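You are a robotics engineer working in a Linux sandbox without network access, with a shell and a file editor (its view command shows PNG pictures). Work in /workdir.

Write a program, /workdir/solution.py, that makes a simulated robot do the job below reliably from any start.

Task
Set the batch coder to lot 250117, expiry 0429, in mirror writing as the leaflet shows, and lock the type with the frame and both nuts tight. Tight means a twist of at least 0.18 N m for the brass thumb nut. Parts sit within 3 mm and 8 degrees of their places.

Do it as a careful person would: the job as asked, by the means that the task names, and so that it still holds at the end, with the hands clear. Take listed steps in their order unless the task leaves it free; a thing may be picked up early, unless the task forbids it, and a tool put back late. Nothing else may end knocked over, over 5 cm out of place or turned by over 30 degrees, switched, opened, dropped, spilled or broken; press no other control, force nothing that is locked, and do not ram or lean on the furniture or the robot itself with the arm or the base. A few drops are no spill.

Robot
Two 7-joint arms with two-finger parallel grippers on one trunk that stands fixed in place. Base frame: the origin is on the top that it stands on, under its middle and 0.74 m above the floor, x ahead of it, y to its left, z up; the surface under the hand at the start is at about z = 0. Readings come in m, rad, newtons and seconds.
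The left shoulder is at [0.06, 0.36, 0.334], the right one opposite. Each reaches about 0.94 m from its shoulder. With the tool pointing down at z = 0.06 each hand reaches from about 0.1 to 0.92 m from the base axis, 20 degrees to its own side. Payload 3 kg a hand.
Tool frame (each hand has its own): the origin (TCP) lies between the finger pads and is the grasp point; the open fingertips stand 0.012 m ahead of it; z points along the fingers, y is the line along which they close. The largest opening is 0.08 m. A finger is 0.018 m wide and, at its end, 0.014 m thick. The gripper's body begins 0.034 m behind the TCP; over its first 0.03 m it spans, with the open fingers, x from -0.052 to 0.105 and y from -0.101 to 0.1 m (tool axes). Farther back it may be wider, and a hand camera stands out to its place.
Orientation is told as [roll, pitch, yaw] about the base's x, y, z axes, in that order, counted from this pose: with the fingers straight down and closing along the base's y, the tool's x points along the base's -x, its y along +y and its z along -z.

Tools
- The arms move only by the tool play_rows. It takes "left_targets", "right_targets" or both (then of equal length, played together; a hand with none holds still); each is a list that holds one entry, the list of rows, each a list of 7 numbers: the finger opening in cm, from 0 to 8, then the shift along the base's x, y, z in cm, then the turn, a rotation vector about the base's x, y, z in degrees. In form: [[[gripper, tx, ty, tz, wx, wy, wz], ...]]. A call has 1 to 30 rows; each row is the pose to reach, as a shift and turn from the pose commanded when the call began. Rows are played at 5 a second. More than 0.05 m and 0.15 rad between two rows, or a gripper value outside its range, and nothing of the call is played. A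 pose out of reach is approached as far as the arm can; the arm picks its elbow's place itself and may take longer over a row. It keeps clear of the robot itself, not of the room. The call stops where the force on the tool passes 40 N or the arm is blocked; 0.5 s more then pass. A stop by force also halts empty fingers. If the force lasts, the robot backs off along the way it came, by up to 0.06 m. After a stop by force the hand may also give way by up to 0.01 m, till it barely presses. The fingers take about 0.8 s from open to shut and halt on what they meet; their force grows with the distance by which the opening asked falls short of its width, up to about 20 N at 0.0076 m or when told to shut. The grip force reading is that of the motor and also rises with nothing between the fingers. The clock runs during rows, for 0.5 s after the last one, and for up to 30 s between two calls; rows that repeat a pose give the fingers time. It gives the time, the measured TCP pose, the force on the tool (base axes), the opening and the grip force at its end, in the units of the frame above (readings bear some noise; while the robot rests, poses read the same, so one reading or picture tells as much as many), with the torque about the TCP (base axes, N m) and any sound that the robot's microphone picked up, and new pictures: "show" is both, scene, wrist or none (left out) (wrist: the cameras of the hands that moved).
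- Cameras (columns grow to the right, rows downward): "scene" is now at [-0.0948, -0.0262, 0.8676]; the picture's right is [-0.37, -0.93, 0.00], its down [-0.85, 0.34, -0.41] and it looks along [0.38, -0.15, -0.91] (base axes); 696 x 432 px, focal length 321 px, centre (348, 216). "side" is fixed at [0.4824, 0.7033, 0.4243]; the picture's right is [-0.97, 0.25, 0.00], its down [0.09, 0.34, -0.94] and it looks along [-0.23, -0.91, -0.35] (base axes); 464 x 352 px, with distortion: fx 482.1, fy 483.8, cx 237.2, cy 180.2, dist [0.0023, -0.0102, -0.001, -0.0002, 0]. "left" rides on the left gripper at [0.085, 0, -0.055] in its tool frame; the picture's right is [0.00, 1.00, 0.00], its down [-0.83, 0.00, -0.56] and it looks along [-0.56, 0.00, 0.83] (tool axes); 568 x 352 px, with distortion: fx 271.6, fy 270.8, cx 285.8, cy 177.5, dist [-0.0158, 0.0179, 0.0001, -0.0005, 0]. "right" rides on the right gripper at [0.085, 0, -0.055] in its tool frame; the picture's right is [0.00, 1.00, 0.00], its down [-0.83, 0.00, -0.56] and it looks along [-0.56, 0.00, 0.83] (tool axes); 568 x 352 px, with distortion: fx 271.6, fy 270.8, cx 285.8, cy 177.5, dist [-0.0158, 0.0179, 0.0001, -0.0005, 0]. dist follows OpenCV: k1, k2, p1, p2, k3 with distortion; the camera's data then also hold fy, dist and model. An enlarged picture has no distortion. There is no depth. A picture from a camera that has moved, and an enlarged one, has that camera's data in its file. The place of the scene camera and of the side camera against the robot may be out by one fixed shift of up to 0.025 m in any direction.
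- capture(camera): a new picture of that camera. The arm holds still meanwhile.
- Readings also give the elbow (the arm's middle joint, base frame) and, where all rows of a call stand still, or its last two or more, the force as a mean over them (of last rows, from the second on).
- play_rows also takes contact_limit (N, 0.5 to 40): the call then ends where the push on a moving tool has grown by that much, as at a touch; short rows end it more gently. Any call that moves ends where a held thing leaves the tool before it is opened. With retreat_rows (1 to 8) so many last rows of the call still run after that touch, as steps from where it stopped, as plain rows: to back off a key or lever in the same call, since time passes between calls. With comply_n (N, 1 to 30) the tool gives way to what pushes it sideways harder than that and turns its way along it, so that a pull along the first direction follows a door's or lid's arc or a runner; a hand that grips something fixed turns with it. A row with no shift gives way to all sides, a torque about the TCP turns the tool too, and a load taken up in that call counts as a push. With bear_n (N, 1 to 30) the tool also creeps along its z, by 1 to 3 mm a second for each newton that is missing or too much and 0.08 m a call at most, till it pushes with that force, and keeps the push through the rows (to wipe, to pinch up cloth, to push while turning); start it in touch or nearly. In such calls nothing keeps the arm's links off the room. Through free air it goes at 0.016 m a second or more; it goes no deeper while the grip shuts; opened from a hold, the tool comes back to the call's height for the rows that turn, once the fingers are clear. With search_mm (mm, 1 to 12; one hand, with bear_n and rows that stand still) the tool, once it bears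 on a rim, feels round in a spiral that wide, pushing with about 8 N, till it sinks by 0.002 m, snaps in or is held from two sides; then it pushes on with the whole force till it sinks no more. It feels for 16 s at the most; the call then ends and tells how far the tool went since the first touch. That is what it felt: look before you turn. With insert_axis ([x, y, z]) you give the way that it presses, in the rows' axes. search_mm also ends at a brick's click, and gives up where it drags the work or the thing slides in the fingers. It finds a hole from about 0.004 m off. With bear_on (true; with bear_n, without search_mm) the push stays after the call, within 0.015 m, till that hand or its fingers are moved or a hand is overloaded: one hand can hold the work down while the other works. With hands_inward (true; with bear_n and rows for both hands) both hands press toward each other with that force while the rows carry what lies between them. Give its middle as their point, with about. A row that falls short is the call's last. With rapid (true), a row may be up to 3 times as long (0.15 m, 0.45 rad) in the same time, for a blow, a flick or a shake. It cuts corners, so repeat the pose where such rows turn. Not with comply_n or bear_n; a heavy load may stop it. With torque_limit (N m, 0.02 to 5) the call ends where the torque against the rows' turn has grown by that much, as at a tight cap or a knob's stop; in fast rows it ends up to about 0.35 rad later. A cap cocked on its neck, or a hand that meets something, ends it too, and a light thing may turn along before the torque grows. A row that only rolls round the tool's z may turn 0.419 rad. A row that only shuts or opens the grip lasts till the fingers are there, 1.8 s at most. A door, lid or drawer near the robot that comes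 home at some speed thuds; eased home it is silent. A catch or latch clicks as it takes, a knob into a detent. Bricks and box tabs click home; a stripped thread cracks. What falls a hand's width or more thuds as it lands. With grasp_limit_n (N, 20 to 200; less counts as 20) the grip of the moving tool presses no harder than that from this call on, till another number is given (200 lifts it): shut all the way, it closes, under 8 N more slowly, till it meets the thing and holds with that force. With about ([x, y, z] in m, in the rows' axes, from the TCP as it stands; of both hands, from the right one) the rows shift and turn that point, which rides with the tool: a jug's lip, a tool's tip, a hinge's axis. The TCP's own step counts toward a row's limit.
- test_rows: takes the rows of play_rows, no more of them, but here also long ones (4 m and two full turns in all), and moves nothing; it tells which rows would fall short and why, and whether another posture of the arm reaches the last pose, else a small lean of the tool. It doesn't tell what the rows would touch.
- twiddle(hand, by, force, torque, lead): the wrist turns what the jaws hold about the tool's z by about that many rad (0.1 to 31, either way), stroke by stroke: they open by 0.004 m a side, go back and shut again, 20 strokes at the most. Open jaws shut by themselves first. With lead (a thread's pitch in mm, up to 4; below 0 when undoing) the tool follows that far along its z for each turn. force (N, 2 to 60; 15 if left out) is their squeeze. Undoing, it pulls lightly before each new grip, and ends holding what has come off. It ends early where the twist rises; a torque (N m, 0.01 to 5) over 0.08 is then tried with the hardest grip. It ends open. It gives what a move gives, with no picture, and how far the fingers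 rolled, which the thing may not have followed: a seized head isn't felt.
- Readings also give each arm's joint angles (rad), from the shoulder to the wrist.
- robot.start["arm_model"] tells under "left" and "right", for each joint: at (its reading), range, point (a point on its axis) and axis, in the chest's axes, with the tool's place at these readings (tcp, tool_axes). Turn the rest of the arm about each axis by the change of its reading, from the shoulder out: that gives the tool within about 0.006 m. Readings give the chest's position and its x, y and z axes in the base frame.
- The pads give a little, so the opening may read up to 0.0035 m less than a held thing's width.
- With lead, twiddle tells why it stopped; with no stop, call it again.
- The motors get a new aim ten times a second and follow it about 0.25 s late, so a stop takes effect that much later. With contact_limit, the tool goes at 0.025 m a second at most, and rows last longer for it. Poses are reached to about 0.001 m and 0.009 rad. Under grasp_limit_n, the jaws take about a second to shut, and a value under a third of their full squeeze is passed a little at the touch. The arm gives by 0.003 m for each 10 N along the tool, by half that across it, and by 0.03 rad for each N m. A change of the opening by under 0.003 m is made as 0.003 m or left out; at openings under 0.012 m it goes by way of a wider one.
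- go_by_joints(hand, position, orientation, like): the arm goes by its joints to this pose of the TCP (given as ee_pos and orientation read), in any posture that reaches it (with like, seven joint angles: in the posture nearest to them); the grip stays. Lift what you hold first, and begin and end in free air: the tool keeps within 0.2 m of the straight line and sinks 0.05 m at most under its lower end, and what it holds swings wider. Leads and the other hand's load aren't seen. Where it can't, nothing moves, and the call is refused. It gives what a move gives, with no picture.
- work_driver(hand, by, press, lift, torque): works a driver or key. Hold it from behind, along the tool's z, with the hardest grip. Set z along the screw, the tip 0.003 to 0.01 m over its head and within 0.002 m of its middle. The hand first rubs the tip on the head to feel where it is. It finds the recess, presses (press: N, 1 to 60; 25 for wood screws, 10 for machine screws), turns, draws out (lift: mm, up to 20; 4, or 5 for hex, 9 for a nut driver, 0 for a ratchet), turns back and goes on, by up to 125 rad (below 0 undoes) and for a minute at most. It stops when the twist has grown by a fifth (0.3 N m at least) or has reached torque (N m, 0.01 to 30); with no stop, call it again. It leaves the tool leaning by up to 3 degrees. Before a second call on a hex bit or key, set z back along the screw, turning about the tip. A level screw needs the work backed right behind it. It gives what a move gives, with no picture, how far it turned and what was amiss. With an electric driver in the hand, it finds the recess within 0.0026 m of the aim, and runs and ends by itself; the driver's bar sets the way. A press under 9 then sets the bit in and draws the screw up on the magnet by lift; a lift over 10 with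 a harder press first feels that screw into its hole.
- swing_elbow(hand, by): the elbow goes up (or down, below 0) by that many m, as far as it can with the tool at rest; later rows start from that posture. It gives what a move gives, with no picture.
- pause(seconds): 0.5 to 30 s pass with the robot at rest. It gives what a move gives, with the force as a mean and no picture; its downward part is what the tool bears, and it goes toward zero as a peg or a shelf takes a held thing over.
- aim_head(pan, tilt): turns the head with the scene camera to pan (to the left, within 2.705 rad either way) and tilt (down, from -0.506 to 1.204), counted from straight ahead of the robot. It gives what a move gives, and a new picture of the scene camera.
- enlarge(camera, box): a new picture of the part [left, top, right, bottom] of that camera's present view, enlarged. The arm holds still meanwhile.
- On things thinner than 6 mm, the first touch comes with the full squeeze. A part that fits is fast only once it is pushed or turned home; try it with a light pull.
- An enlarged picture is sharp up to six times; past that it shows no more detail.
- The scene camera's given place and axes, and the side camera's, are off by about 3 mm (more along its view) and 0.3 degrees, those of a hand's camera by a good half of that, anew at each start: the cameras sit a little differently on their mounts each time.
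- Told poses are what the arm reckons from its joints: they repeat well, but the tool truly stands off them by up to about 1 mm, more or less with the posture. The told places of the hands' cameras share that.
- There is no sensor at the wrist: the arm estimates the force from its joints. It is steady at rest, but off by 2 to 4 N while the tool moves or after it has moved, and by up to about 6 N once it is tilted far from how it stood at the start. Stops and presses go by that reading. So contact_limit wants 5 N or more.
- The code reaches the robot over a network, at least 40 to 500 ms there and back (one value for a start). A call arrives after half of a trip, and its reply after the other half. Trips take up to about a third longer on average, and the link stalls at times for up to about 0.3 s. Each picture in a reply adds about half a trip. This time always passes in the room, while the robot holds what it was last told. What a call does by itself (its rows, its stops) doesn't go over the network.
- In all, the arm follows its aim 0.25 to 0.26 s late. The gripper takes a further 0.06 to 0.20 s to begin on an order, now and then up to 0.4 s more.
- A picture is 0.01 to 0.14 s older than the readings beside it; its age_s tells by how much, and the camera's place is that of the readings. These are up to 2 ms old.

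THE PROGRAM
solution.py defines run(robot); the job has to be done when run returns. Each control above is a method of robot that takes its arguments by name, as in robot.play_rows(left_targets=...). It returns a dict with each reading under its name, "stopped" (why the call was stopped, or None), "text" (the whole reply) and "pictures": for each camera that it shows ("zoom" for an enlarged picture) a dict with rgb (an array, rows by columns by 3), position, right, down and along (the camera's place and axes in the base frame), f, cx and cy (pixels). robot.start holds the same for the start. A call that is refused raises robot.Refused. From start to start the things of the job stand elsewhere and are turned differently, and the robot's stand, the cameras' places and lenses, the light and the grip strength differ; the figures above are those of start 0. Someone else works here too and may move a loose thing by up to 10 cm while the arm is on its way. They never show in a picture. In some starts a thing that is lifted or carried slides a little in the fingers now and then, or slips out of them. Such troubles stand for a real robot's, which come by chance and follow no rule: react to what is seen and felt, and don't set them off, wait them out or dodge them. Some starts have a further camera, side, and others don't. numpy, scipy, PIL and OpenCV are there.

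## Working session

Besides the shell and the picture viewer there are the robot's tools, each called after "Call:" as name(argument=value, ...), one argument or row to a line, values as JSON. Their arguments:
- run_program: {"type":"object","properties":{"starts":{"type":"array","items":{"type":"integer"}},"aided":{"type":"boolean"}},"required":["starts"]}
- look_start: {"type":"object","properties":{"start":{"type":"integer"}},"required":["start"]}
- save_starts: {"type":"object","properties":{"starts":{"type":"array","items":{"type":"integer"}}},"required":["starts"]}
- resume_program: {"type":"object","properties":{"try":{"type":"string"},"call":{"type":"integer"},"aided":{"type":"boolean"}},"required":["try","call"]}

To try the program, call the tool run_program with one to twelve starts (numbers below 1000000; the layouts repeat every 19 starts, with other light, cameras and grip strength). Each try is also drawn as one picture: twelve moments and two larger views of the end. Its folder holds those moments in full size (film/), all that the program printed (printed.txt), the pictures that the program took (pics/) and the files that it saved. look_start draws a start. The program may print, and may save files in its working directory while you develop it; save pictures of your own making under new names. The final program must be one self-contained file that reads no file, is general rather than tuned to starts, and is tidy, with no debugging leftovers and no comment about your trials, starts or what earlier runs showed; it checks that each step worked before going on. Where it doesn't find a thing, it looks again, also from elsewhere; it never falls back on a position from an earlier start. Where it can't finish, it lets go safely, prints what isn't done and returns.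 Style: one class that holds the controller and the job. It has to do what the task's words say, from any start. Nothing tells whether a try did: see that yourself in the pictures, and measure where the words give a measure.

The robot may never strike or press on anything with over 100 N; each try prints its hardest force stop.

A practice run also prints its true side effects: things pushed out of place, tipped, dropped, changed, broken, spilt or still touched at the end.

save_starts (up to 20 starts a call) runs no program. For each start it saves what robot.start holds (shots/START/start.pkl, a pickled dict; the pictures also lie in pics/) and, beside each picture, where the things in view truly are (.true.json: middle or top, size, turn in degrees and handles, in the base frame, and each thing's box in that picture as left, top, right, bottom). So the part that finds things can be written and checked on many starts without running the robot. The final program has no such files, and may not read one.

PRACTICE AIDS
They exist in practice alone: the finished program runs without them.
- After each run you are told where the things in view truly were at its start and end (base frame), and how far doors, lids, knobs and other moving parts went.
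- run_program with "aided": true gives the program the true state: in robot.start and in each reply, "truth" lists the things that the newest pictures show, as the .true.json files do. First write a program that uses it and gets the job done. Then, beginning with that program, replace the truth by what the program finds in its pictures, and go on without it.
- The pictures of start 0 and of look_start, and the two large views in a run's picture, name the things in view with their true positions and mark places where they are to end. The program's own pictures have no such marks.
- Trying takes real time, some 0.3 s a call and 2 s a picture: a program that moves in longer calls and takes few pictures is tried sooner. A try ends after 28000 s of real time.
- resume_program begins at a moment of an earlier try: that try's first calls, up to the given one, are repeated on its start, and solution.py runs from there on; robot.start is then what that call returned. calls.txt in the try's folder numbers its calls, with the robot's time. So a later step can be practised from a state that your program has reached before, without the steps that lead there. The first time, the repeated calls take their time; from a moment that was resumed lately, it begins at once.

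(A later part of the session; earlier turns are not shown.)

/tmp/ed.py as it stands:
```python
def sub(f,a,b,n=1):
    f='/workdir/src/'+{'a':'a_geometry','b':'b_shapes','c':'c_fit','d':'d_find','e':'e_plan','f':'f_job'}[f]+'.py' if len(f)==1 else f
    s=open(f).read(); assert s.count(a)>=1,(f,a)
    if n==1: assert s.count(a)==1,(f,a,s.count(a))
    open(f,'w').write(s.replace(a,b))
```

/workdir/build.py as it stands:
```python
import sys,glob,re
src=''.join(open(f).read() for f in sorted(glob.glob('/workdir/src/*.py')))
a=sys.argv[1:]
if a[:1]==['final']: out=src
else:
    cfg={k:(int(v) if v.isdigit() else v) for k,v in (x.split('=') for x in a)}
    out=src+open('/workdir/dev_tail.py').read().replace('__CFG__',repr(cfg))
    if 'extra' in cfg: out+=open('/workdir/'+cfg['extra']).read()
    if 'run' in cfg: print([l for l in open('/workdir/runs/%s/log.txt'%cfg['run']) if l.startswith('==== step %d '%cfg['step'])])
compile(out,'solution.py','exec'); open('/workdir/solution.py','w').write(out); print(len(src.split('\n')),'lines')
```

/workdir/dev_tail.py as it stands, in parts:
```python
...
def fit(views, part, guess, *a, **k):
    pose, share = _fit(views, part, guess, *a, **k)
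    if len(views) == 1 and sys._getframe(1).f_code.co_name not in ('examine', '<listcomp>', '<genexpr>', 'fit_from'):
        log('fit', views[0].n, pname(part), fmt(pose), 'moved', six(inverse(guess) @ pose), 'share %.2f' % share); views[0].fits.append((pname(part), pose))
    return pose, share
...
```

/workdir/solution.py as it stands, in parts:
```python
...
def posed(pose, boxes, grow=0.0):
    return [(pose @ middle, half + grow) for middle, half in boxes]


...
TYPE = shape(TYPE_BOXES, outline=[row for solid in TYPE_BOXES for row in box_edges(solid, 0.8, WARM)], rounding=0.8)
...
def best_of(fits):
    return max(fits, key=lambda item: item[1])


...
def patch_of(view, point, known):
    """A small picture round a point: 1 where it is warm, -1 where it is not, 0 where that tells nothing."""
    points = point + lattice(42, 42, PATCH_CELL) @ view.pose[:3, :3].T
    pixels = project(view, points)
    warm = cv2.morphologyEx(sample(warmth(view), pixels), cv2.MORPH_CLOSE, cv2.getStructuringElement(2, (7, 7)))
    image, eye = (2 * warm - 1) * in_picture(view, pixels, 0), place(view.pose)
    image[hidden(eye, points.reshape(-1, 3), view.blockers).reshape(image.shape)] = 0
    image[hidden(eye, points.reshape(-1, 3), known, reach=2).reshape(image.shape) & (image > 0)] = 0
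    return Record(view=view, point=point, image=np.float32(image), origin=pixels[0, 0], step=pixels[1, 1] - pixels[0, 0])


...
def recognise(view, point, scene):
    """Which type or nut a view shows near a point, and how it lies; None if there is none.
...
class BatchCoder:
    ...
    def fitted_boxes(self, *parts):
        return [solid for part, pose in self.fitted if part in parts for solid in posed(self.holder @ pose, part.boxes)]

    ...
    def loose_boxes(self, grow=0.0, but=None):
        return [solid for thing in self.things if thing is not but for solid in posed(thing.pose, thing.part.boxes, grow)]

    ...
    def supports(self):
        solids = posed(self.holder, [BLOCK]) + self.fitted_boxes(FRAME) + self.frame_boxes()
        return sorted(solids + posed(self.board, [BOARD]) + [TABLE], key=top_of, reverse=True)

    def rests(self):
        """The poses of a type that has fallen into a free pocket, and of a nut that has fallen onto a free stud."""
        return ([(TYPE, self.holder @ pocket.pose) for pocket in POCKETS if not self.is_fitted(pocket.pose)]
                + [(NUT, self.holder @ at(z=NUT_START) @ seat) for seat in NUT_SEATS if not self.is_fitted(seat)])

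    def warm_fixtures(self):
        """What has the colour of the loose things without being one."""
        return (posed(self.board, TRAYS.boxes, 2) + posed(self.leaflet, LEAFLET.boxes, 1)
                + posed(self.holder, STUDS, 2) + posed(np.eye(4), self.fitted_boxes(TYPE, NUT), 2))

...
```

```bash
cd /workdir && sed -n 1,400p src/f_job.py
```

```text
# ---------------------------------------------------------------- the controller and the job

SURVEY = [(430, 170, 280, 25), (360, 250, 270, 35)]  # x, y to the hand's own side, z, pitch
FURTHER_SURVEY = [(300, 90, 220, 42), (500, 100, 240, 30), (470, 350, 260, 30), (350, 330, 240, 50)]
PARKING = [(400, 320, 660), (450, 310, 510), (400, 250, 600)]
FRAME_SEAT, NUT_SEAT = 6.0, 17.0  # the heights of their tops over the holder, once they are home
NUT_SEATS = [at(x, 0, NUT_SEAT) for x in (-STUD_X, STUD_X)]
NUT_START = 5.5  # how far over its seat a nut meets the thread
HOLDER_TOP = BOARD_HIGH + HOLDER_HIGH
TOP_CORNERS = corners(BLOCK) * [1, 1, 0]
NUT_OPENING = 33.0
TRIES = 8


def on_holder(thing):
    return thing.ground > HOLDER_TOP - POCKET_DEEP - 1


class BatchCoder:
    """One arm works at a time, and the other waits aside. A step that goes wrong raises RuntimeError."""

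    def __init__(self, robot):
        self.robot, self.readings = robot, robot.start
        self.arm, self.other = (arm_of(robot.start, hand) for hand in SIDES)
        self.aim, self.opening, self.held = self.pose(), 80.0, None
        self.board = self.leaflet = self.holder = self.frame = None
        self.things, self.fitted = [], []
        self.chance = np.random.default_rng(0)

    def run(self):
        todo = [("finding the holder and the frame", self.find_bench)]
        todo += [(f"type {k + 1}, a {pocket.figure}", self.set_type, pocket) for k, pocket in enumerate(POCKETS)]
        todo += [("proofreading", self.mend_types), ("the frame", self.set_frame)]
        todo += [(f"nut {k + 1}", self.set_nut, seat) for k, seat in enumerate(NUT_SEATS)]
        while todo and self.attempt(*todo[0]):
            todo.pop(0)
        if not self.attempt("clearing the hands", self.clear_hands) and self.held:
            self.attempt("letting go", self.lay_down_here)
        print("Not done: " + "; ".join(step[0] for step in todo) if todo else "The coder is set and locked.")

    def attempt(self, name, step, *arguments):
        self.arm.barred, self.other.barred = [], []
        for count in range(TRIES):
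            try:
                if count:
                    self.recover()
                step(*arguments)
                return True
            except (RuntimeError, ValueError, self.robot.Refused) as trouble:
                print(f"Trouble with {name}: {trouble}")
        return False

    def recover(self):
        """Lay down what is held, and see anew where everything is."""
        self.let_go()
        if self.frame:
            self.look_over([self.look() for _ in self.stops(SURVEY)])
            if clearance(self.frame_boxes(), self.holder_boxes()) > 10 and self.proofread():
                self.comb()

    def let_go(self):
        if self.held:
            self.move(raised(self.aim, LOW_WAY))
            self.put_down()
        else:
            self.grip(max(self.opening, min(80, self.width() + 4)))
            self.move(raised(self.aim, LOW_WAY))

    def clear_hands(self):
        self.let_go()
        self.park()

    def lay_down_here(self):
        self.feel(at(z=-self.aim[2, 3]) @ self.aim, 7)
        self.release(self.held.opening, 45)

    # ------------------------------------------------------------ moving

    def pose(self):
        """Where the hand is. Its readings are all off by one shift against the places told of its camera."""
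        return at(*self.arm.bias) @ told_pose(self.readings, self.arm.hand)

    def width(self):
        return 1000 * self.readings[f"{self.arm.hand}_width"]

    def note(self, readings, aim):
        """Take in the end of a move toward an aim. Gives why it was stopped, or None."""
        self.readings = readings
        stopped = readings["stopped"] or ("the arm fell short" if "out of reach" in readings["text"] else None)
        self.aim = self.pose() if stopped or aim is None else aim
        if self.held and self.width() < self.held.width - 3:
            self.held = None
            raise RuntimeError("it slipped out of the fingers")
        return stopped

    def play(self, poses, openings=None, **options):
        """Play rows through the poses. Gives why they were stopped, or None."""
        for first in range(0, len(poses), 30):
            some = poses[first:first + 30]
            targets = {f"{self.arm.hand}_targets": [as_rows(self.aim, some, openings or self.opening)]}
            stopped = self.note(self.robot.play_rows(**targets, **options), None if "bear_n" in options else some[-1])
            if stopped:
                return stopped
        return None

    def follow(self, poses):
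        """Go through free air. The readings scatter about the pose commanded, so they only mend its reckoning."""
        stopped = self.play(poses)
        miss = six(inverse(self.aim) @ self.pose())
        if stopped or length(miss[:3]) > 6 or length(miss[3:]) > 4:
            self.aim = self.pose()
            raise RuntimeError(stopped or "the arm strayed")
        self.aim = self.aim @ from_six(0.3 * miss)

    def move(self, pose):
        self.follow(steps(self.aim, pose))

    def feel(self, pose, limit=9):
        """Move slowly till something is touched. Gives how far from the pose the hand ends."""
        self.play(steps(self.aim, pose, stride=5), contact_limit=limit)
        return length(place(pose) - place(self.pose()))

    def grip(self, opening):
        self.opening = opening
        self.play([self.aim], grasp_limit_n=50)

    def travel(self, poses):
        """Go to the first of some poses to which a way is free."""
        if not any(map(self.go, itertools.islice(poses, 8))):
            raise RuntimeError("no way is free")

    def go(self, pose):
        """Go to a pose, if need be by way of open air. Gives whether that worked; if not, the pose is barred."""
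        if self.go_across(pose) or self.go_across(hand_pose((400, 170 * self.arm.side, 250))) and self.go_across(pose):
            return True
        self.arm.barred.append(pose)
        return False

    def go_across(self, pose):
        """Go over everything: low and by rows where that leaves the arm in good postures, else by the joints."""
        return self.go_by_rows(pose, 0.6) or self.go_by_joints(pose) or self.go_by_rows(pose, 2.0)

    def route(self, pose):
        """What it takes to plan a way to a pose."""
        solids = PALM + fingers(self.opening or self.width())
        if self.held:
            solids += posed(self.held.pose, self.held.thing.part.boxes)
        joints = np.array(self.readings[f"{self.arm.hand}_joint angles"])
        return self.arm, joints, self.aim, pose, solids, self.obstacles() + self.arm.bounds

    def go_by_rows(self, pose, swivel):
        way = way_by_rows(*self.route(pose), swivel)
        if not way or not self.rows_reach(way):
            return False
        self.follow(way)
        return True

    def go_by_joints(self, pose):
        way = way_by_joints(*self.route(pose))
        if not way or not self.rows_reach(steps(self.aim, way[0])):
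            return False
        first, last, joints = way
        self.move(first)
        if not self.hop(last, joints) or not self.rows_reach(steps(last, pose)):
            return False
        self.move(pose)
        return True

    def rows_reach(self, poses):
        """Ask the robot whether it can follow the poses."""
        rows = as_rows(self.aim, poses[::-(len(poses) // 25 + 1)][::-1], self.opening)
        try:
            answer = self.robot.test_rows(**{f"{self.arm.hand}_targets": [rows]})["text"]
        except self.robot.Refused:
            return False
        return "fall short" not in answer

    def hop(self, pose, joints):
        """Go by the joints. Gives whether the hand got there."""
        position = (place(pose) - self.arm.bias) / 1000
        orientation = Rotation.from_matrix((pose @ FINGERS_DOWN)[:3, :3]).as_euler("xyz")
        try:
            readings = self.robot.go_by_joints(hand=self.arm.hand, position=position.tolist(),
                                               orientation=orientation.tolist(), like=joints.tolist())
        except self.robot.Refused:
            return False
        return not self.note(readings, pose)

    def park(self):
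        self.travel(hand_pose((x, y * self.arm.side, z)) for x, y, z in PARKING)

    def use(self, arm):
        """Let an arm take over."""
        if arm is not self.arm:
            self.park()
            self.arm, self.other = arm, self.arm
            self.aim, self.opening = self.pose(), min(80.0, self.width())

    # ------------------------------------------------------------ what stands where

    def is_fitted(self, seat):
        return any(pose is seat for _, pose in self.fitted)

    def fitted_boxes(self, *parts):
        return [solid for part, pose in self.fitted if part in parts for solid in posed(self.holder @ pose, part.boxes)]

    def holder_boxes(self):
        return posed(self.holder, [BLOCK, *STUDS]) + self.fitted_boxes(TYPE, FRAME, NUT)

    def loose_boxes(self, grow=0.0, but=None):
        return [solid for thing in self.things if thing is not but for solid in posed(thing.pose, thing.part.boxes, grow)]

    def frame_boxes(self):
        """The frame while it lies loose."""
        return [] if self.frame.pose is None else posed(self.frame.pose, FRAME.boxes)

    def obstacles(self, but=None):
        if not self.frame:
            return [box((0, 900), (-900, 900), (0, 100)), box((520, 900), (-900, 900), (0, 170))]
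        return ([TABLE] + posed(self.board, [BOARD, *RAILS, *TRAYS.boxes]) + self.holder_boxes()
                + posed(self.leaflet, LEAFLET.boxes, 1.5) + self.loose_boxes(but=but)
                + (self.frame_boxes() if but is not self.frame else []))

    def supports(self):
        solids = posed(self.holder, [BLOCK]) + self.fitted_boxes(FRAME) + self.frame_boxes()
        return sorted(solids + posed(self.board, [BOARD]) + [TABLE], key=top_of, reverse=True)

    def rests(self):
        """The poses of a type that has fallen into a free pocket, and of a nut that has fallen onto a free stud."""
        return ([(TYPE, self.holder @ pocket.pose) for pocket in POCKETS if not self.is_fitted(pocket.pose)]
                + [(NUT, self.holder @ at(z=NUT_START) @ seat) for seat in NUT_SEATS if not self.is_fitted(seat)])

    def warm_fixtures(self):
        """What has the colour of the loose things without being one."""
        return (posed(self.board, TRAYS.boxes, 2) + posed(self.leaflet, LEAFLET.boxes, 1)
                + posed(self.holder, STUDS, 2) + posed(np.eye(4), self.fitted_boxes(TYPE, NUT), 2))

    # ------------------------------------------------------------ looking

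    def look(self, points=None):
        """A picture from the working hand: all that its camera sees, or enlarged round some points."""
        camera = self.arm.camera
        centre = half = camera.size / 2
        if points is not None:
            camera.pose = self.pose() @ camera.mount @ camera.error
            pixels = project(camera, points)
            half = half * np.clip((np.ptp(pixels, axis=0) / camera.size).max(), 1 / 6, 1)
            centre = np.clip((pixels.min(0) + pixels.max(0)) / 2, half, camera.size - half)
        window = np.rint(np.r_[centre - half, centre + half]).astype(int).tolist()
        picture = self.robot.enlarge(camera=self.arm.hand, box=window)["pictures"]["zoom"]
        view = lens_of(picture)
        view.hand_pose, view.told, view.pose = view.pose @ inverse(camera.mount), view.pose, view.pose @ camera.error
        view.smooth = cv2.GaussianBlur(np.float32(picture["rgb"]), (0, 0), 0.7)
        view.blockers, view.tint = posed(view.hand_pose, fingers(self.width()), 1.0), camera.tint
        self.arm.bias += 0.15 * (place(view.hand_pose) - place(self.pose()))
        return view

    def stops(self, stops):
        """Take each hand in turn to the stops on its side, the working hand first."""
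        for arm in (self.arm, self.other):
            self.use(arm)
            self.opening = 80.0
            for x, y, z, pitch in stops:
                pose = hand_pose((x, y * arm.side, z), pitch=pitch)
                if can_reach(arm, pose) and self.go(pose):
                    yield arm

    def find_bench(self):
        self.holder, self.frame, views = None, None, []
        self.use(self.other)
        for arm in self.stops(SURVEY):
            views.append((arm.camera, self.look()))
            arm.camera.tint = np.median(chroma(views[-1][1]))
        self.locate_holder([view for _, view in views])
        for arm in (self.arm, self.other):
            self.calibrate(arm)
        for camera, view in views:
            view.pose = view.told @ camera.error
        self.look_over([view for _, view in views])

    def look_over(self, views):
        """Find the large parts in some wide views, and then go and look for the small ones."""
        board, share = locate(views, TRAYS, at(320, 0, BOARD_HIGH + RIM_HIGH), range(-8, 9), (120, 200),
                              [5, 5, 0.01, 0.01, 0.01, 2])
        if share < 0.3:
            raise RuntimeError("the board is not found")
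        self.board, self.leaflet = board, locate_leaflet(views, board)
        self.arm.bounds = self.other.bounds = bounds(max(530, 590 + board[1, 3]), 590 - board[1, 3])
        self.locate_holder(views)
        if not self.fitted_boxes(FRAME):
            self.locate_frame(views)
        self.survey(SURVEY)

    def locate_holder(self, views):
        part, spread = holder_with(self.fitted), [5, 5, 1, 0.5, 0.5, 3]
        yaws, flips, pose, share = range(0, 180, 3), (0, 180), None, 0
        if self.holder is not None:
            yaws, flips = heading(self.holder[:3, 0]) + np.arange(-60, 61, 3), (0,)
            pose, share = fit(views, part, self.holder, spread, (9, 6, 4, 3, 2, 1.5))
        if share < 0.85:
            anew = locate(views, part, at(320, 0, HOLDER_TOP), yaws, (200, 300), spread, flips)
            pose, share = best_of([(pose, share), anew])
        if share < 0.3:
            raise RuntimeError("the holder is not found")
        self.holder = level(pose, HOLDER_TOP)

    def locate_frame(self, views):
        found = []
        for plane in frame_planes(self.holder):
            found.append(locate(views, FRAME, *plane, [5, 5, 4, 4, 4, 3], (0, 180), self.fitted_boxes(TYPE)))
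            if found[-1][1] > 0.85:
                break
        pose, share = best_of(found)
        if share < 0.4:
            raise RuntimeError("the frame is not found")
        ground = BOARD_HIGH if lowest(pose, FRAME.boxes) > BOARD_HIGH / 2 else 0
        self.frame = Record(part=FRAME, stance="upright", pose=pose, ground=ground, figure=None, score=share, looks=0)

    def calibrate(self, arm):
        """Find how a camera truly sits on its hand, from the holder as seen from three sides."""
        self.use(arm)
        sightings = []
        for yaw in (0, -90, -180):
            poses = (hand_pose(place(self.holder) + [x, 0, 100], arm.side * (yaw + off)) @ at(x=10)
                     for x in (0, 40) for off in (0, 20, -20))
            self.travel(pose for pose in poses if can_reach(arm, pose))
            view = self.look(carry(self.holder, TOP_CORNERS))
            pose, share = best_of(fit([view], holder_with([]), self.holder @ at(x, y), [5, 5, 5, 1, 1, 2],
                                      (5, 4, 3, 2, 1, 0.6, 0.4)) for x in (0, -5, 5) for y in (0, -5, 5))
            if share < 0.4:
                raise RuntimeError("the holder is not where it was")
            sightings.append((view.told, inverse(view.pose) @ pose))

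        def holder(numbers):
            return self.holder @ at(*numbers[6:8]) @ turn(Z, numbers[8])

        def misses(numbers):
            return np.concatenate([numbers[:6] / [2, 2, 2, 0.2, 0.2, 0.2]] + [
                six(inverse(holder(numbers)) @ told @ from_six(numbers) @ seen) / [0.3, 0.3, 0.3, 0.15, 0.15, 0.1]
                for told, seen in sightings])

        best = least_squares(misses, np.zeros(9))
        if np.abs(best.fun).max() > 12:
            raise RuntimeError("the views of the holder disagree")
        arm.camera.error, self.holder = from_six(best.x), holder(best.x)

    def survey(self, stops):
        for _ in self.stops(stops):
            self.scan()

    def scan(self):
        """Bring the list of loose things up to date with what the camera shows from where it stands."""
        view, tried = self.look(), []
        tall = self.holder_boxes() + self.frame_boxes()
        self.things = [thing for thing in self.things if not has_gone(view, thing, tall)]
        while len(tried) < 25:
            spots = [spot for spot in warm_spots(view, self.warm_fixtures() + self.loose_boxes(4))
                     if unit(place(view.pose) - spot)[2] > 0.72 and in_picture(view, project(view, spot), 14)
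                     and abs(spot[1]) < 570 and all(length(spot - other) > 8 for other in tried)]
            if not spots:
                break
            tried.append(spots[0])
            self.identify(spots[0])

    def identify(self, point):
        """Look closely at a place, and note what stands there in place of what was thought to."""
        self.things = [thing for thing in self.things if length((middle(thing.part, thing.pose) - point)[:2]) > 10]
        view = self.look(point + 24 * np.vstack([np.eye(3), -np.eye(3)]))
        thing = recognise(view, point, Record(supports=self.supports(), rests=self.rests(), types=self.fitted_boxes(TYPE),
                                              warm=self.warm_fixtures() + self.loose_boxes(1)))
        if thing:
            centre = middle(thing.part, thing.pose)
            self.things = [other for other in self.things if length(middle(other.part, other.pose) - centre) > 11]
            self.things.append(thing)
        return thing

    def candidates(self, part, figure):
        """The things to go for: what lies on the holder, what is or may be right, and what is in doubt."""
        if part is FRAME:
            return [self.frame]
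        options = [thing for thing in self.things if thing.score < SURE and not thing.looks or thing.part is part and (
            thing.figure == figure or thing.figure is None and (thing.stance != "upright" or thing.looks < 2))]
        options.sort(key=lambda thing: (
            thing.part is not part, thing.figure != figure, thing.stance != "upright", -thing.score))
        return [thing for thing in self.things if on_holder(thing) and thing.looks < 4] + options

    def find(self, part, figure, goals):
        """A thing to go for and a grasp for it. One that has only been seen from afar may still lack a grasp."""
        for stops in ([], SURVEY, FURTHER_SURVEY):
            if stops:
                self.survey(stops)
            for thing in self.candidates(part, figure):
                if (grasp := self.choose_grasp(thing, goals)) or not thing.looks:
                    return thing, grasp
        return None, None

    def stand_over(self, point, yaw, opening):
        """Take the empty hand to where its camera has a close view of a point."""
```

```bash
cd /workdir && sed -n 400,800p src/f_job.py
```

```text
        """Take the empty hand to where its camera has a close view of a point."""
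        self.opening = opening
        poses = (hand_pose(point + above * Z, yaw + off) @ at(x=behind)
                 for above, behind in ((70, 0), (110, 0), (110, 50), (150, 120), (220, 190), (260, 250))
                 for off in (0, 45, -45, 90, -90, 135, -135, 180))
        self.travel(pose for pose in poses if can_stand(self.arm, pose, opening, self.obstacles()))

    def inspect(self, thing, grasp):
        """Look at a thing from close by. Gives what is there now, or None."""
        centre = middle(thing.part, thing.pose)
        self.use(grasp.arm if grasp else self.arm)
        yaw = heading(-thing.pose[:3, 2]) if 15 < lean(thing.pose) < 135 else yaw_of(grasp.pose) if grasp else 0
        thing.looks += 1
        self.stand_over(centre, yaw, grasp.opening if grasp else 80.0)
        if thing is self.frame:
            return self.inspect_frame()
        seen = self.identify(centre)
        self.scan()
        if seen:
            seen.looks = thing.looks
            if seen.stance == thing.stance and "side" in seen.stance:
                seen.figure = seen.figure or thing.figure
        return seen

    def inspect_frame(self):
        view, blockers = self.look(), self.holder_boxes() + self.loose_boxes(1)
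        pose, share = best_of(fit([view], FRAME, self.frame.pose @ turn(X, roll) @ turn(Z, flip), [4, 4, 2, 2, 2, 2],
                                  (5, 3, 2, 1, 0.6), blockers) for flip in (0, 180) for roll in (0, -7, 7))
        if share < 0.5:
            raise RuntimeError("the frame is not where it was")
        self.frame.pose = pose
        self.scan()
        return self.frame

    def look_at_work(self, points):
        """Measure where the holder stands, and how the held thing sits in the fingers."""
        part = self.held.thing.part
        own = [corners(solid) for solid in posed(self.pose() @ self.held.pose, part.boxes, 4)]
        view = self.look(np.vstack([carry(self.holder, points), *own]))
        alike = posed(self.board, TRAYS.boxes, 2) + self.fitted_boxes(TYPE) + self.loose_boxes()
        pose, share = refit_held(view, part, view.hand_pose @ self.held.pose, alike)
        if share < 0.3:
            raise RuntimeError("it does not show in the fingers as it should")
        self.held.pose = inverse(view.hand_pose) @ pose
        pose, share = fit([view], holder_with(self.fitted), self.holder, [2, 2, 0.5, 0.2, 0.2, 0.7],
                          (3, 2, 1.2, 0.7, 0.5), posed(pose, part.boxes, 1.5))
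        if share < 0.3:
            raise RuntimeError("the holder is not where it was")
        self.holder = level(pose, pose[2, 3])

    # ------------------------------------------------------------ picking up and putting down

    def choose_grasp(self, thing, goals):
        """The best grasp that would not take a stud or a set type along; None if there is none."""
        fast = [] if thing is self.frame else posed(self.holder, STUDS) + self.fitted_boxes(TYPE)
        grasps = ranked_grasps(thing, goals, self.obstacles(but=thing), (self.arm, self.other))
        return next((grasp for grasp in grasps
                     if clearance(posed(grasp.pose, [between_fingers(grasp.opening)]), fast) > 0), None)

    def take(self, part, figure, seats):
        """Pick up a thing so that it can be fitted, after standing it up or moving it if need be.

        seats are the poses on the holder that it may have. Gives the one to go for.
        """
        for _ in range(16):
            goals = [self.holder @ seat for seat in seats]
            thing, grasp = self.find(part, figure, goals)
            if not thing:
                break
            seen = self.inspect(thing, grasp)
            if not seen or length(middle(seen.part, seen.pose) - middle(thing.part, thing.pose)) > 25:
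                continue
            if seen.part is not part or seen.figure != figure and (seen.figure or seen.stance == "upright"):
                if not on_holder(seen):
                    continue
                goals = []
            grasp = self.choose_grasp(seen, goals)
            if not grasp or grasp.arm is not self.arm or not self.pick(seen, grasp):
                continue
            if grasp.use == "fit" and self.width() < grasp.width + 0.8:
                return inverse(self.holder) @ grasp.goal
            self.put_down(goals, grasp.use == "tilt")
        self.arm.barred, self.other.barred = [], []
        if part is not FRAME and self.fitted:
            self.comb()
        self.things = []
        raise RuntimeError("none is to be seen that can be brought into a good hold")

    def comb(self):
        """Pinch along just over the set types, where a fallen part cannot be told from them, and take it off."""
        for x in (0, 30, -30, 15, -15, 45, -45):
            self.opening = 80.0
            poses = (self.holder @ hand_pose((x, 0, STUD_HIGH + TIP + 23), yaw) for yaw in (0, 180))
            self.travel(sorted(poses, key=lambda pose: effort(self.arm, pose)))
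            self.feel(at(z=-20) @ self.aim)
            self.grip(0)
            if self.width() > 6:
                stand_in = Record(part=NUT, figure=None)
                self.held = Record(thing=stand_in, pose=at(z=PAD) @ FINGERS_DOWN, width=self.width(),
                                   opening=min(80, self.width() + 12), pitch=0)
                self.let_go()
                self.things = []
                return self.survey(SURVEY)

    def pick(self, thing, grasp):
        """Take hold of a thing and lift it. Gives whether that worked; a grasp that failed is not tried again."""
        self.opening, above = grasp.opening, at(*35 * grasp.way_out) @ grasp.pose
        if not self.go(above):
            return False
        if self.rows_reach(steps(self.aim, grasp.pose, stride=12)) and self.feel(grasp.pose) < 4:
            self.grip(0)
        if (self.opening or not grasp.width - 3.5 < self.width() < grasp.span + 1
                or on_holder(thing) and self.feel(at(z=12) @ self.aim) > 3):  # it may be jammed there
            self.grip(grasp.opening)
            self.move(above)
            self.arm.barred.append(grasp.pose)
            return False
        self.held = Record(thing=thing, pose=grasp.held, width=min(self.width(), grasp.width),
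                           opening=min(grasp.opening, grasp.width + 12), pitch=grasp.pitch)
        self.things = [other for other in self.things if other is not thing]
        if thing is self.frame:
            thing.pose = None
        self.move(at(*35 * grasp.way_out) @ self.aim)
        return True

    def put_down(self, goals=(), tilt=False):
        """Set the held thing on a free part of the board; with goals, where it can be taken in a better way."""
        held = self.held
        pitch = tilting_pitch(held.thing, held.pose) if tilt else held.pitch
        landings = itertools.islice(itertools.chain(self.landings(pitch, goals), self.landings(pitch, ())), 8)
        pose, thing = first_of((landing for landing in landings if self.go(at(z=20) @ landing[0])),
                               "there is no room to put it down")
        if self.feel(at(z=-0.7 if tilt else 0.5) @ pose, 7) > 12:
            raise RuntimeError("it met something on the way down")
        self.release(held.opening, 45)
        if thing.part is FRAME:
            self.frame = thing
        else:
            self.things.append(thing)

    def landings(self, pitch, goals):
        """The hand's poses in which the held thing would rest on the board, each with the thing as it would stand."""
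        part, held, obstacles = self.held.thing.part, self.held.pose, self.obstacles()
        standing = [solid for solid in obstacles if top_of(solid) > BOARD_HIGH + 1]
        spots = carry(self.board, lattice(120, 300, 15).reshape(-1, 3))
        room = np.min([distance(spots, solid) for solid in standing], 0)
        cost = length(spots - [400, 150 * self.arm.side, 0]) / 100 - np.minimum(room, 50) / 10
        for spot in spots[np.argsort(cost)][:150 if goals else 450:3]:
            for yaw in sorted(range(0, 360, 30), key=lambda yaw: abs(twist(self.arm, hand_pose(spot, yaw)) + 45)):
                landed = resting(part, hand_pose(spot, yaw, pitch) @ held, spot, BOARD_HIGH)
                pose, flat = landed @ inverse(held), resting(part, settled(landed), spot, BOARD_HIGH)
                if (effort(self.arm, pose) > (2.5 if goals else 6) or clearance(posed(landed, part.boxes), standing) < 8
                        or not can_stand(self.arm, pose, self.held.opening, obstacles, 2, BOARD_HIGH)):
                    continue
                thing = changed(self.held.thing, pose=flat, stance=stance_of(flat), ground=BOARD_HIGH, score=2.0,
                                looks=0)
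                if not goals or any(ranked_grasps(thing, goals, obstacles, (self.arm, self.other), limit=3)):
                    yield pose, thing

    def release(self, opening, rise):
        self.held = None
        self.grip(opening)
        self.move(at(z=rise) @ self.aim)

    # ------------------------------------------------------------ fitting

    def hand_for(self, pose):
        """The hand's pose that gives the held thing this pose on the holder."""
        return self.holder @ pose @ inverse(self.held.pose)

    def height_over(self, seat):
        return (inverse(self.holder @ seat) @ self.pose() @ self.held.pose)[2, 3]

    def bring(self, seat, high, low, points):
        """Bring the held thing over its seat, and look at it from two heights."""
        self.travel([self.hand_for(at(z=high) @ seat)])
        self.look_at_work(TOP_CORNERS)
        self.move(self.hand_for(at(z=low + 12) @ seat))
        if self.feel(self.hand_for(at(z=low) @ seat)) > 3:
            raise RuntimeError("it met something over the holder")
        self.look_at_work(points)

    def set_type(self, pocket):
        seats = [pocket.pose @ turn(Z, flip) for flip in ((0, 180) if pocket.figure == "0" else (0,))]
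        seat = self.take(TYPE, pocket.figure, seats)
        around = carry(pocket.pose, corners(box((-25, 25), (-20, 20), (POCKET_DEEP, POCKET_DEEP))))
        self.bring(seat, 45, 13, around)
        for count in range(4):
            if abs((inverse(seat) @ inverse(self.holder) @ self.hand_for(seat) @ at(z=PAD))[0, 3]) > 2:
                raise RuntimeError("it has slid in the fingers, which would meet its neighbours")
            self.move(self.hand_for(at(*self.chance.normal(0, 0.3 * count, 2), POCKET_DEEP + 1.5) @ seat))
            self.play([self.aim] * 3, bear_n=8, search_mm=3, insert_axis=[0, 0, -1])
            if self.height_over(seat) < 1.5 + count:
                break
            self.move(at(z=14 - self.height_over(seat)) @ self.aim)
            self.look_at_work(around)
        else:
            raise RuntimeError("it does not go into its pocket")
        self.release(self.width() + 3.5, 30)
        view = self.look(carry(self.holder @ seat, corners(box((-14, 14), (-14, 14), (15, 30)))))
        if self.legibility(view, pocket) < 0.55:
            raise RuntimeError("its figure does not show in the pocket")
        self.fitted.append((TYPE, pocket.pose))

    def legibility(self, view, pocket):
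        """From 0 to 1, how clearly a pocket shows the right figure the right way round."""
        figure, match, pose = read_figure(view, self.holder @ pocket.pose, 2.0)
        return match if figure == pocket.figure and (figure == "0" or pose[:3, 1] @ self.holder[:3, 1] > 0) else 0

    def proofread(self):
        """The pockets that have been filled and do not show their figures."""
        self.stand_over(place(self.holder) + 60 * Z, 0, 80.0)
        view = self.look(carry(self.holder, TOP_CORNERS))
        self.locate_holder([view])
        return [pocket for pocket in POCKETS if self.is_fitted(pocket.pose) and self.legibility(view, pocket) < 0.85]

    def mend_types(self):
        """Set again any type that is no longer in its place."""
        for pocket in self.proofread():
            self.fitted = [(part, pose) for part, pose in self.fitted if pose is not pocket.pose]
        for pocket in POCKETS:
            if not self.is_fitted(pocket.pose):
                self.set_type(pocket)

    def set_frame(self):
        seat = at(z=FRAME_SEAT)
        if not self.frame_is_home():
            self.take(FRAME, None, [seat])
            if not any(self.lower_frame(seat) for _ in range(5)):
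                raise RuntimeError("it does not go over the types and the studs")
            self.release(FRAME_WIDE + 8, 30)
            self.frame.pose = self.holder @ seat
            if not self.frame_is_home():
                raise RuntimeError("it does not lie flat on the holder")
        self.frame.pose = None
        self.fitted.append((FRAME, seat))

    def frame_is_home(self):
        """Whether the frame, if it is on the holder at all, shows lying flat in its place."""
        home = self.holder @ at(z=FRAME_SEAT)
        if length(place(self.frame.pose) - place(home)) > 12:
            return False
        self.stand_over(place(home), yaw_of(self.aim), FRAME_WIDE + 8)
        pose, share = fit([self.look()], FRAME, home, [2, 2, 5, 4, 4, 1], (5, 3, 2, 1, 0.6),
                          self.fitted_boxes(TYPE) + posed(self.holder, STUDS, 1))
        return share > 0.5 and (np.abs(six(inverse(home) @ pose)) < [2.5, 2.5, 3.5, 2.5, 1.5, 2]).all()

    def lower_frame(self, seat):
        """Measure from beside the holder, which the frame would hide, and coax it down. Gives whether it went."""
        sides = (self.hand_for(at(y=y * np.sign(self.holder[0, 1]), z=35) @ seat) @ at(x=35) for y in (102, -102, 75))
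        self.travel(pose for pose in sides if can_stand(self.arm, pose, FRAME_WIDE, self.obstacles()))
        self.look_at_work(TOP_CORNERS)
        for height in (35, 20):
            self.move(self.hand_for(at(z=height) @ seat))
        for span in (0, 1.1, 1.4, 1.7, 1.4, 2.0):
            if span:
                self.wiggle(self.hand_for(at(z=self.height_over(seat) - 1.6) @ seat), span)
            self.feel(at(z=3.5 - self.height_over(seat)) @ self.aim, 6)
            if self.height_over(seat) < 5.5:
                return True
        self.move(at(z=35 - self.height_over(seat)) @ self.aim)
        return False

    def wiggle(self, pressed, span):
        """Circle round a pose in which the hand presses lightly."""
        angles = np.linspace(0, 6 * np.pi, 18) + self.chance.uniform(0, 2 * np.pi)
        circle = [at(radius * np.cos(angle), radius * np.sin(angle)) @ pressed @ turn(Z, 0.5 * np.sin(1.7 * angle))
                  for angle, radius in zip(angles, span * np.linspace(1.2, 0.4, 18))]
        self.play([pressed, *circle, pressed])

    def set_nut(self, seat):
        stud = place(seat) * [1, 1, 0]
        if not self.is_fitted(seat):
            if not self.has_fallen_onto(self.holder @ seat):
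                self.start_nut(stud)
            self.fitted.append((NUT, seat))
        self.screw_nut(stud)
        self.stand_over(place(self.holder), yaw_of(self.aim), NUT_OPENING)
        self.locate_holder([self.look()])

    def has_fallen_onto(self, seat):
        """Whether a nut that has slipped already sits on the stud of a seat."""
        def away(thing):
            return length((middle(thing.part, thing.pose) - place(seat))[:2])

        near = next((thing for thing in self.things if away(thing) < 20), None)
        seen = near and self.inspect(near, None)
        if not seen or seen.part is not NUT or lean(seen.pose) > 15 or away(seen) > 3:
            return False
        self.things = [thing for thing in self.things if thing is not seen]
        return True

    def stroke_ways(self, stud):
        """For each arm and each way round: a cost, the arm, and the yaws on the holder between which it turns a nut."""
        for arm, flip in itertools.product((self.arm, self.other), (0, 180)):
            yaws = np.add((80, -8) if stud[0] < 0 else (8, -80), flip)  # so the fingers pass the types
            poses = [self.holder @ hand_pose(stud + NUT_SEAT * Z, yaw) for yaw in np.linspace(*yaws, 5)]
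            if can_reach(arm, *poses):
                yield max(effort(arm, pose) for pose in poses) + 0.8 * (arm is not self.arm), arm, yaws

    def start_nut(self, stud):
        """Slide a nut over the tip of a stud."""
        self.take(NUT, None, [at(*stud + NUT_SEAT * Z) @ turn(Z, yaw) for yaw in range(0, 360, 30)])
        yaws = [yaws[0] for _, arm, yaws in sorted(self.stroke_ways(stud), key=lambda way: way[0]) if arm is self.arm]
        yaw = (yaws + [-self.arm.side * 45 - heading(self.holder[:3, 0])])[0]
        self.held.pose = self.held.pose @ turn(Z, -yaw_of(FINGERS_DOWN @ self.held.pose))
        on_tip = at(*stud + (STUD_HIGH + NUT_HIGH) * Z) @ turn(Z, yaw)
        around = stud + corners(box((-40, 40), (-45, 45), (0, 0)))
        self.bring(on_tip, 30, 4, around)
        for count in range(4):
            self.move(self.hand_for(at(*self.chance.normal(0, 0.3 * count, 2), 1.5) @ on_tip))
            self.play([self.aim] * 3, bear_n=6, search_mm=2.5, insert_axis=[0, 0, -1])
            if -8 < self.height_over(on_tip) < -2.5:
                break
            self.move(at(z=5 - self.height_over(on_tip)) @ self.aim)
            self.look_at_work(around)
        else:
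            raise RuntimeError("it does not go onto its stud")
        self.release(NUT_OPENING, 0)

    def look_at_nut(self, nut):
        """Measure a nut that is on its stud, at whatever height."""
        view = self.look(carry(nut, corners(box((-22, 22), (-22, 22), (-14, 2)))))
        guesses = [nut] + [level(nut, HOLDER_TOP + NUT_SEAT + height) for height in (0, 2, 4, 6)]
        pose, share = best_of(fit([view], NUT, guess, [1.5, 1.5, 2, 0.2, 0.2, 0.1], (3, 2, 1.2, 0.7, 0.5),
                                  alike=self.fitted_boxes(TYPE)) for guess in guesses)
        if share < 0.45:
            raise RuntimeError("the nut does not show on its stud")
        return at(*place(pose)) @ turn(Z, heading(self.holder[:3, 0]))

    def screw_nut(self, stud):
        """Turn a nut down, stroke by stroke, till it sits on the frame and keeps standing the twist asked for."""
        _, arm, (first, last) = first_of(sorted(self.stroke_ways(stud), key=lambda way: way[0]), "it is out of reach")
        nut, grasp = self.holder @ at(*stud + (NUT_SEAT + 4) * Z), hand_pose([0, 0, PAD - 1], first)
        if arm is not self.arm or length(six(inverse(nut @ grasp) @ self.aim)) > 10:
            self.move(raised(self.aim, LOW_WAY))
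            self.use(arm)
            self.opening = NUT_OPENING
            self.travel([at(z=20) @ nut @ grasp])
            nut = self.look_at_nut(nut)
            if self.feel(nut @ grasp) > 2.5:
                raise RuntimeError("the fingers met something beside the nut")
        start, stood = place(nut), []
        for count, twist_limit in zip(range(40), itertools.cycle((1.15 * TIGHT, 2.2 * TIGHT))):
            nut = self.look_at_nut(nut)
            back = np.clip((start - place(nut))[:2] / 2, -1, 1)  # the strokes tend to walk the loose holder away
            self.move(at(*back) @ nut @ grasp)
            height = nut[2, 3] - HOLDER_TOP - NUT_SEAT
            if height > 0.9 and count < 10:
                self.spin(first - last)
            elif (rose := self.tighten(first - last, twist_limit)) or stood:
                stood.append(rose)
            if height < 2.5 and len(stood) > 7 and sum(stood[2:]) > 1:
                return self.move(at(z=40) @ self.aim)
        raise RuntimeError(f"it is not tight, and stands {height:.1f} mm over its seat")

    def spin(self, angle):
        """Three quick strokes: grip, turn, open and go back."""
        arc = [self.aim @ turn(Z, part) for part in np.linspace(0, angle, 5)]
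        if self.turn_nut((arc + arc[::-1]) * 3, ([0] * 5 + [self.opening] * 5) * 3, 4 * TIGHT):
            self.grip(self.opening)

    def tighten(self, angle, twist_limit):
        """One slow stroke, in which the pads slip on a tight nut. Gives whether the twist rose to the limit."""
        start = self.aim
        rose = self.turn_nut([start @ turn(Z, part) for part in np.linspace(0, angle, 9)], 9 * [0], twist_limit)
        back = np.linspace(0, wrap(yaw_of(self.aim) - yaw_of(start)), 5)
        self.turn_nut([self.aim @ turn(Z, part) for part in back], None, 4 * TIGHT)
        return rose

    def turn_nut(self, poses, openings, twist_limit):
        stopped = self.play(poses, openings, torque_limit=twist_limit)
        if stopped and "torque" not in stopped:
            raise RuntimeError(stopped)
        return bool(stopped)


def run(robot):
    BatchCoder(robot).run()
```

```bash
cd /workdir && cat > /tmp/e50.py <<'EOF'
exec(open('/tmp/ed.py').read())
sub('f', '''            pose, share = fit(views, part, self.holder, spread, (9, 6, 4, 3, 2, 1.5))
''', '''            pose, share = best_of(fit(views, part, self.holder, spread, (*far, 4, 3, 2, 1.5)) for far in ((), (9, 6)))
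''')
sub('d', '''    return Record(view=view, point=point, image=np.float32(image), origin=pixels[0, 0], step=pixels[1, 1] - pixels[0, 0])
''', '''    origin = pixels[0, 0]
    return Record(view=view, point=point, image=np.float32(image), origin=origin, step=pixels[1, 1] - origin)
''')
sub('f', '''        return [solid for thing in self.things if thing is not but for solid in posed(thing.pose, thing.part.boxes, grow)]
''', '''        things = [thing for thing in self.things if thing is not but]
        return [solid for thing in things for solid in posed(thing.pose, thing.part.boxes, grow)]
''')
sub('f', '''        thing = recognise(view, point, Record(supports=self.supports(), rests=self.rests(), types=self.fitted_boxes(TYPE),
                                              warm=self.warm_fixtures() + self.loose_boxes(1)))
''', '''        scene = Record(supports=self.supports(), rests=self.rests(), types=self.fitted_boxes(TYPE),
                       warm=self.warm_fixtures() + self.loose_boxes(1))
        thing = recognise(view, point, scene)
''')
EOF
python3 /tmp/e50.py && python3 build.py final && awk 'length>120{print FILENAME": "FNR}' solution.py; python3 -m pyflakes solution.py 2>&1 | head; tail -5 solution.py; cat dev_tail.py | head -120; rm -rf /tmp/src_050; cp -r src /tmp/src_050
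```

```text
1759 lines
python3.13: No module named pyflakes
        return bool(stopped)


def run(robot):
    BatchCoder(robot).run()


# ================================================================ DEV
import pickle, time, os, sys, traceback
np.set_printoptions(precision=2, suppress=True, linewidth=200)
DEV = Record(out=None, calls=0, began=0, depth=0, views=[], step=0, cfg=__CFG__, truth=[], joints=[])
PARTS = dict(TYPE=TYPE, NUT=NUT, FRAME=FRAME, TRAYS=TRAYS, LEAFLET=LEAFLET)
def pname(p): return ([k for k, v in PARTS.items() if v is p] + ['HOLDER'])[0]
def log(*a): print(' ' * DEV.depth + ' '.join(str(x) for x in a), file=DEV.out)
def fmt(x):
    if isinstance(x, np.ndarray) and x.shape == (4, 4):
        if x[2, 2] < -0.3: return 'H%s y%.1f p%.1f' % (place(x).round(1), wrap(yaw_of(x)), np.degrees(np.arctan2(x[2, 0], -x[2, 2])))
        return 'P%s y%.1f l%.1f' % (place(x).round(1), heading(x[:3, 0]), lean(x))
    if isinstance(x, np.ndarray): return str(x.round(1)) if x.size < 7 else 'arr'
    if isinstance(x, Record):
        d = vars(x)
        if 'stance' in d: return '<%s %s %s g%g s%.2f>' % (('' if x.part is TYPE else pname(x.part) + ' ') + x.stance, x.figure, '-' if x.pose is None else '%s y%.0f z%.0f l%.0f' % (middle(x.part, x.pose).round(1), heading(x.pose[:3, 0]), heading(x.pose[:3, 2]), lean(x.pose)), x.ground, d.get('score', 0))
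        if 'use' in d: return '<%s %s %s o%.0f c%.1f>' % (x.use, d['arm'].hand if 'arm' in d else '', fmt(x.pose), x.opening, x.cost)
        if 'boxes' in d: return pname(x)
        if 'hand' in d: return x.hand
        if 'smooth' in d: return 'view%d' % x.n
        return 'rec'
    if isinstance(x, (list, tuple)): return '[%s]' % ','.join(map(fmt, x)) if len(x) < 3 else '[..]'
    if isinstance(x, float): return '%.2f' % x
    return getattr(x, '__name__', None) or str(x)
class Spy:
    def __init__(s, r): s.r = r; s.start = r.start; s.Refused = r.Refused
    def __getattr__(s, name):
        def call(**kw):
            try: res = getattr(s.r, name)(**kw)
            except s.r.Refused as e:
                log('.refused', name, str(e)[:150]); raise
            DEV.calls += 1
            if DEV.calls - DEV.began > DEV.cfg.get('most', 330): raise TimeoutError('step too long')
            if res.get('truth'): DEV.truth = res['truth']
            if name in ('play_rows', 'go_by_joints', 'swing_elbow'):
                h = DEV.job.arm.hand; rows = kw.get(h + '_targets', [[]])[0]
                extra = [l[:150] for l in res['text'].split('\n') if not l.startswith(('t:', 'left_', 'right_', 'chest', 'head', 'stopped in', 'truth', 'left joints allow', 'right joints allow', 'hardest press', 'stops so far', 'the left tool went', 'the right tool went'))]
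                log('.%d' % DEV.calls, res['t'], h[0], len(rows) if rows else 'HOP', ' '.join('%s=%s' % (k[:6], v) for k, v in kw.items() if not isinstance(v, list)), np.array(res[h + '_ee_pos']) * 1000, np.degrees(res[h + '_orientation']).round(1), 'F', res[h + '_ft_force'], 'Tz', round(res[h + '_ft_torque'][2], 3), 'w', round(res[h + '_width'] * 1000, 1), res[h + '_grasp_force'], 'q3 %.1f q7 %.0f' % (res[h + '_joint angles'][2], np.degrees(res[h + '_joint angles'][6])), 'UNSOUND%.0f' % lw if (lw := leeway(DEV.job.arm, np.array(res[h + '_joint angles']))) < 0 else '', (res['stopped'] or '')[10:110], extra or '')
            if 'left_joint angles' in res: DEV.joints.append((DEV.calls, name, DEV.job.arm.hand, {k: v for k, v in res.items() if k.startswith(('left_', 'right_'))}, kw))
            if name == 'test_rows' and res['text'] != 'every row is in reach': log('.test', res['text'][28:230].replace('the arm would meet','').replace('reaches the last pose',''))
            return res
        return call
def traced(name):
    inner = getattr(BatchCoder, name)
    def outer(self, *a, **k):
        if name == 'go':
            r = inner(self, *a, **k)
            if not r: log('!go failed', *map(fmt, a))
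            return r
        log('>', name, *map(fmt, a)); DEV.depth += 1
        try: r = inner(self, *a, **k)
        except Exception as e:
            log('!', repr(e)[:200]); raise
        finally: DEV.depth -= 1
        if r is not None: log('<', name, fmt(r))
        return r
    setattr(BatchCoder, name, outer)
for _n in 'go find_bench calibrate survey identify find inspect choose_grasp pick put_down release look_at_work look_at_nut tighten wiggle frame_is_home lower_frame recover start_nut screw_nut locate_frame locate_holder height_over look_over comb proofread has_fallen_onto'.split():
    if hasattr(BatchCoder, _n): traced(_n)
_look = BatchCoder.look
def look_(self, points=None):
    v = _look(self, points); v.n = DEV.calls; v.fits = []
    DEV.views.append(Record(**{k: x for k, x in vars(v).items() if k != 'smooth'})); DEV.views[-1].truth = DEV.truth
    return v
BatchCoder.look = look_
_fit = fit
def fit(views, part, guess, *a, **k):
    pose, share = _fit(views, part, guess, *a, **k)
    if len(views) == 1 and sys._getframe(1).f_code.co_name not in ('examine', '<listcomp>', '<genexpr>', 'fit_from'):
        log('fit', views[0].n, pname(part), fmt(pose), 'moved', six(inverse(guess) @ pose), 'share %.2f' % share); views[0].fits.append((pname(part), pose))
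    return pose, share
_refit = refit_held
def refit_held(view, part, guess, alike):
    pose, share = _refit(view, part, guess, alike)
    log('held', view.n, pname(part), fmt(pose), 'moved', six(inverse(guess) @ pose), 'share %.2f' % share); view.fits.append((pname(part), pose))
    return pose, share
_read = read_figure
def read_figure(view, pose, *a):
    r = _read(view, pose, *a)
    if a: log('read', view.n, r[0], '%.2f' % r[1], 'flip' if r[2][:3, 1] @ pose[:3, 1] < 0 else '')
    return r
class P(pickle.Pickler):
    def persistent_id(s, o): return next((k for k, v in PARTS.items() if v is o), None)
class U(pickle.Unpickler):
    def persistent_load(s, k): return PARTS[k]
_attempt = BatchCoder.attempt
def attempt_(self, name, step, *a):
    DEV.step += 1; cfg = DEV.cfg
    if DEV.step < cfg.get('step', 0): return True
    if DEV.step == cfg.get('step'):
        DEV.calls, state = U(open('/workdir/runs/%s/state%02d.pkl' % (cfg['run'], DEV.step), 'rb')).load()
        vars(self).update(state); self.readings = self.robot.start if 'left_ee_pos' in self.robot.start else state['readings']
    if DEV.step > cfg.get('last', 99): return True
    P(open('state%02d.pkl' % DEV.step, 'wb')).dump((DEV.calls, {k: ({a: b for a, b in v.items() if a != 'pictures'} if k == 'readings' else v) for k, v in vars(self).items() if k != 'robot'}))
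    DEV.began = DEV.calls
    log('==== step', DEV.step, name, 'after call', DEV.calls, 'cpu %.0f' % time.process_time(), time.strftime('%T'))
    r = _attempt(self, name, step, *a)
    if DEV.step == 1 and self.frame:
        log('holder', fmt(self.holder), 'board', fmt(self.board), 'leaflet', fmt(self.leaflet), 'frame', fmt(self.frame), [six(a.camera.error) for a in (self.arm, self.other)])
        for t in self.things: log('  have', fmt(t))
    return r
BatchCoder.attempt = attempt_
def run(robot):
    DEV.out = open('log.txt', 'w', buffering=1)
    if 'step' in DEV.cfg:
        DEV.job = BatchCoder.__new__(BatchCoder); DEV.job.robot = Spy(robot)
    else: DEV.job = BatchCoder(Spy(robot))
    try: DEV.job.run()
    except Exception: log(traceback.format_exc()); print(traceback.format_exc()[-900:])
    finally: pickle.dump(DEV.views, open('views.pkl', 'wb')); pickle.dump(DEV.joints, open('joints.pkl', 'wb'))
```

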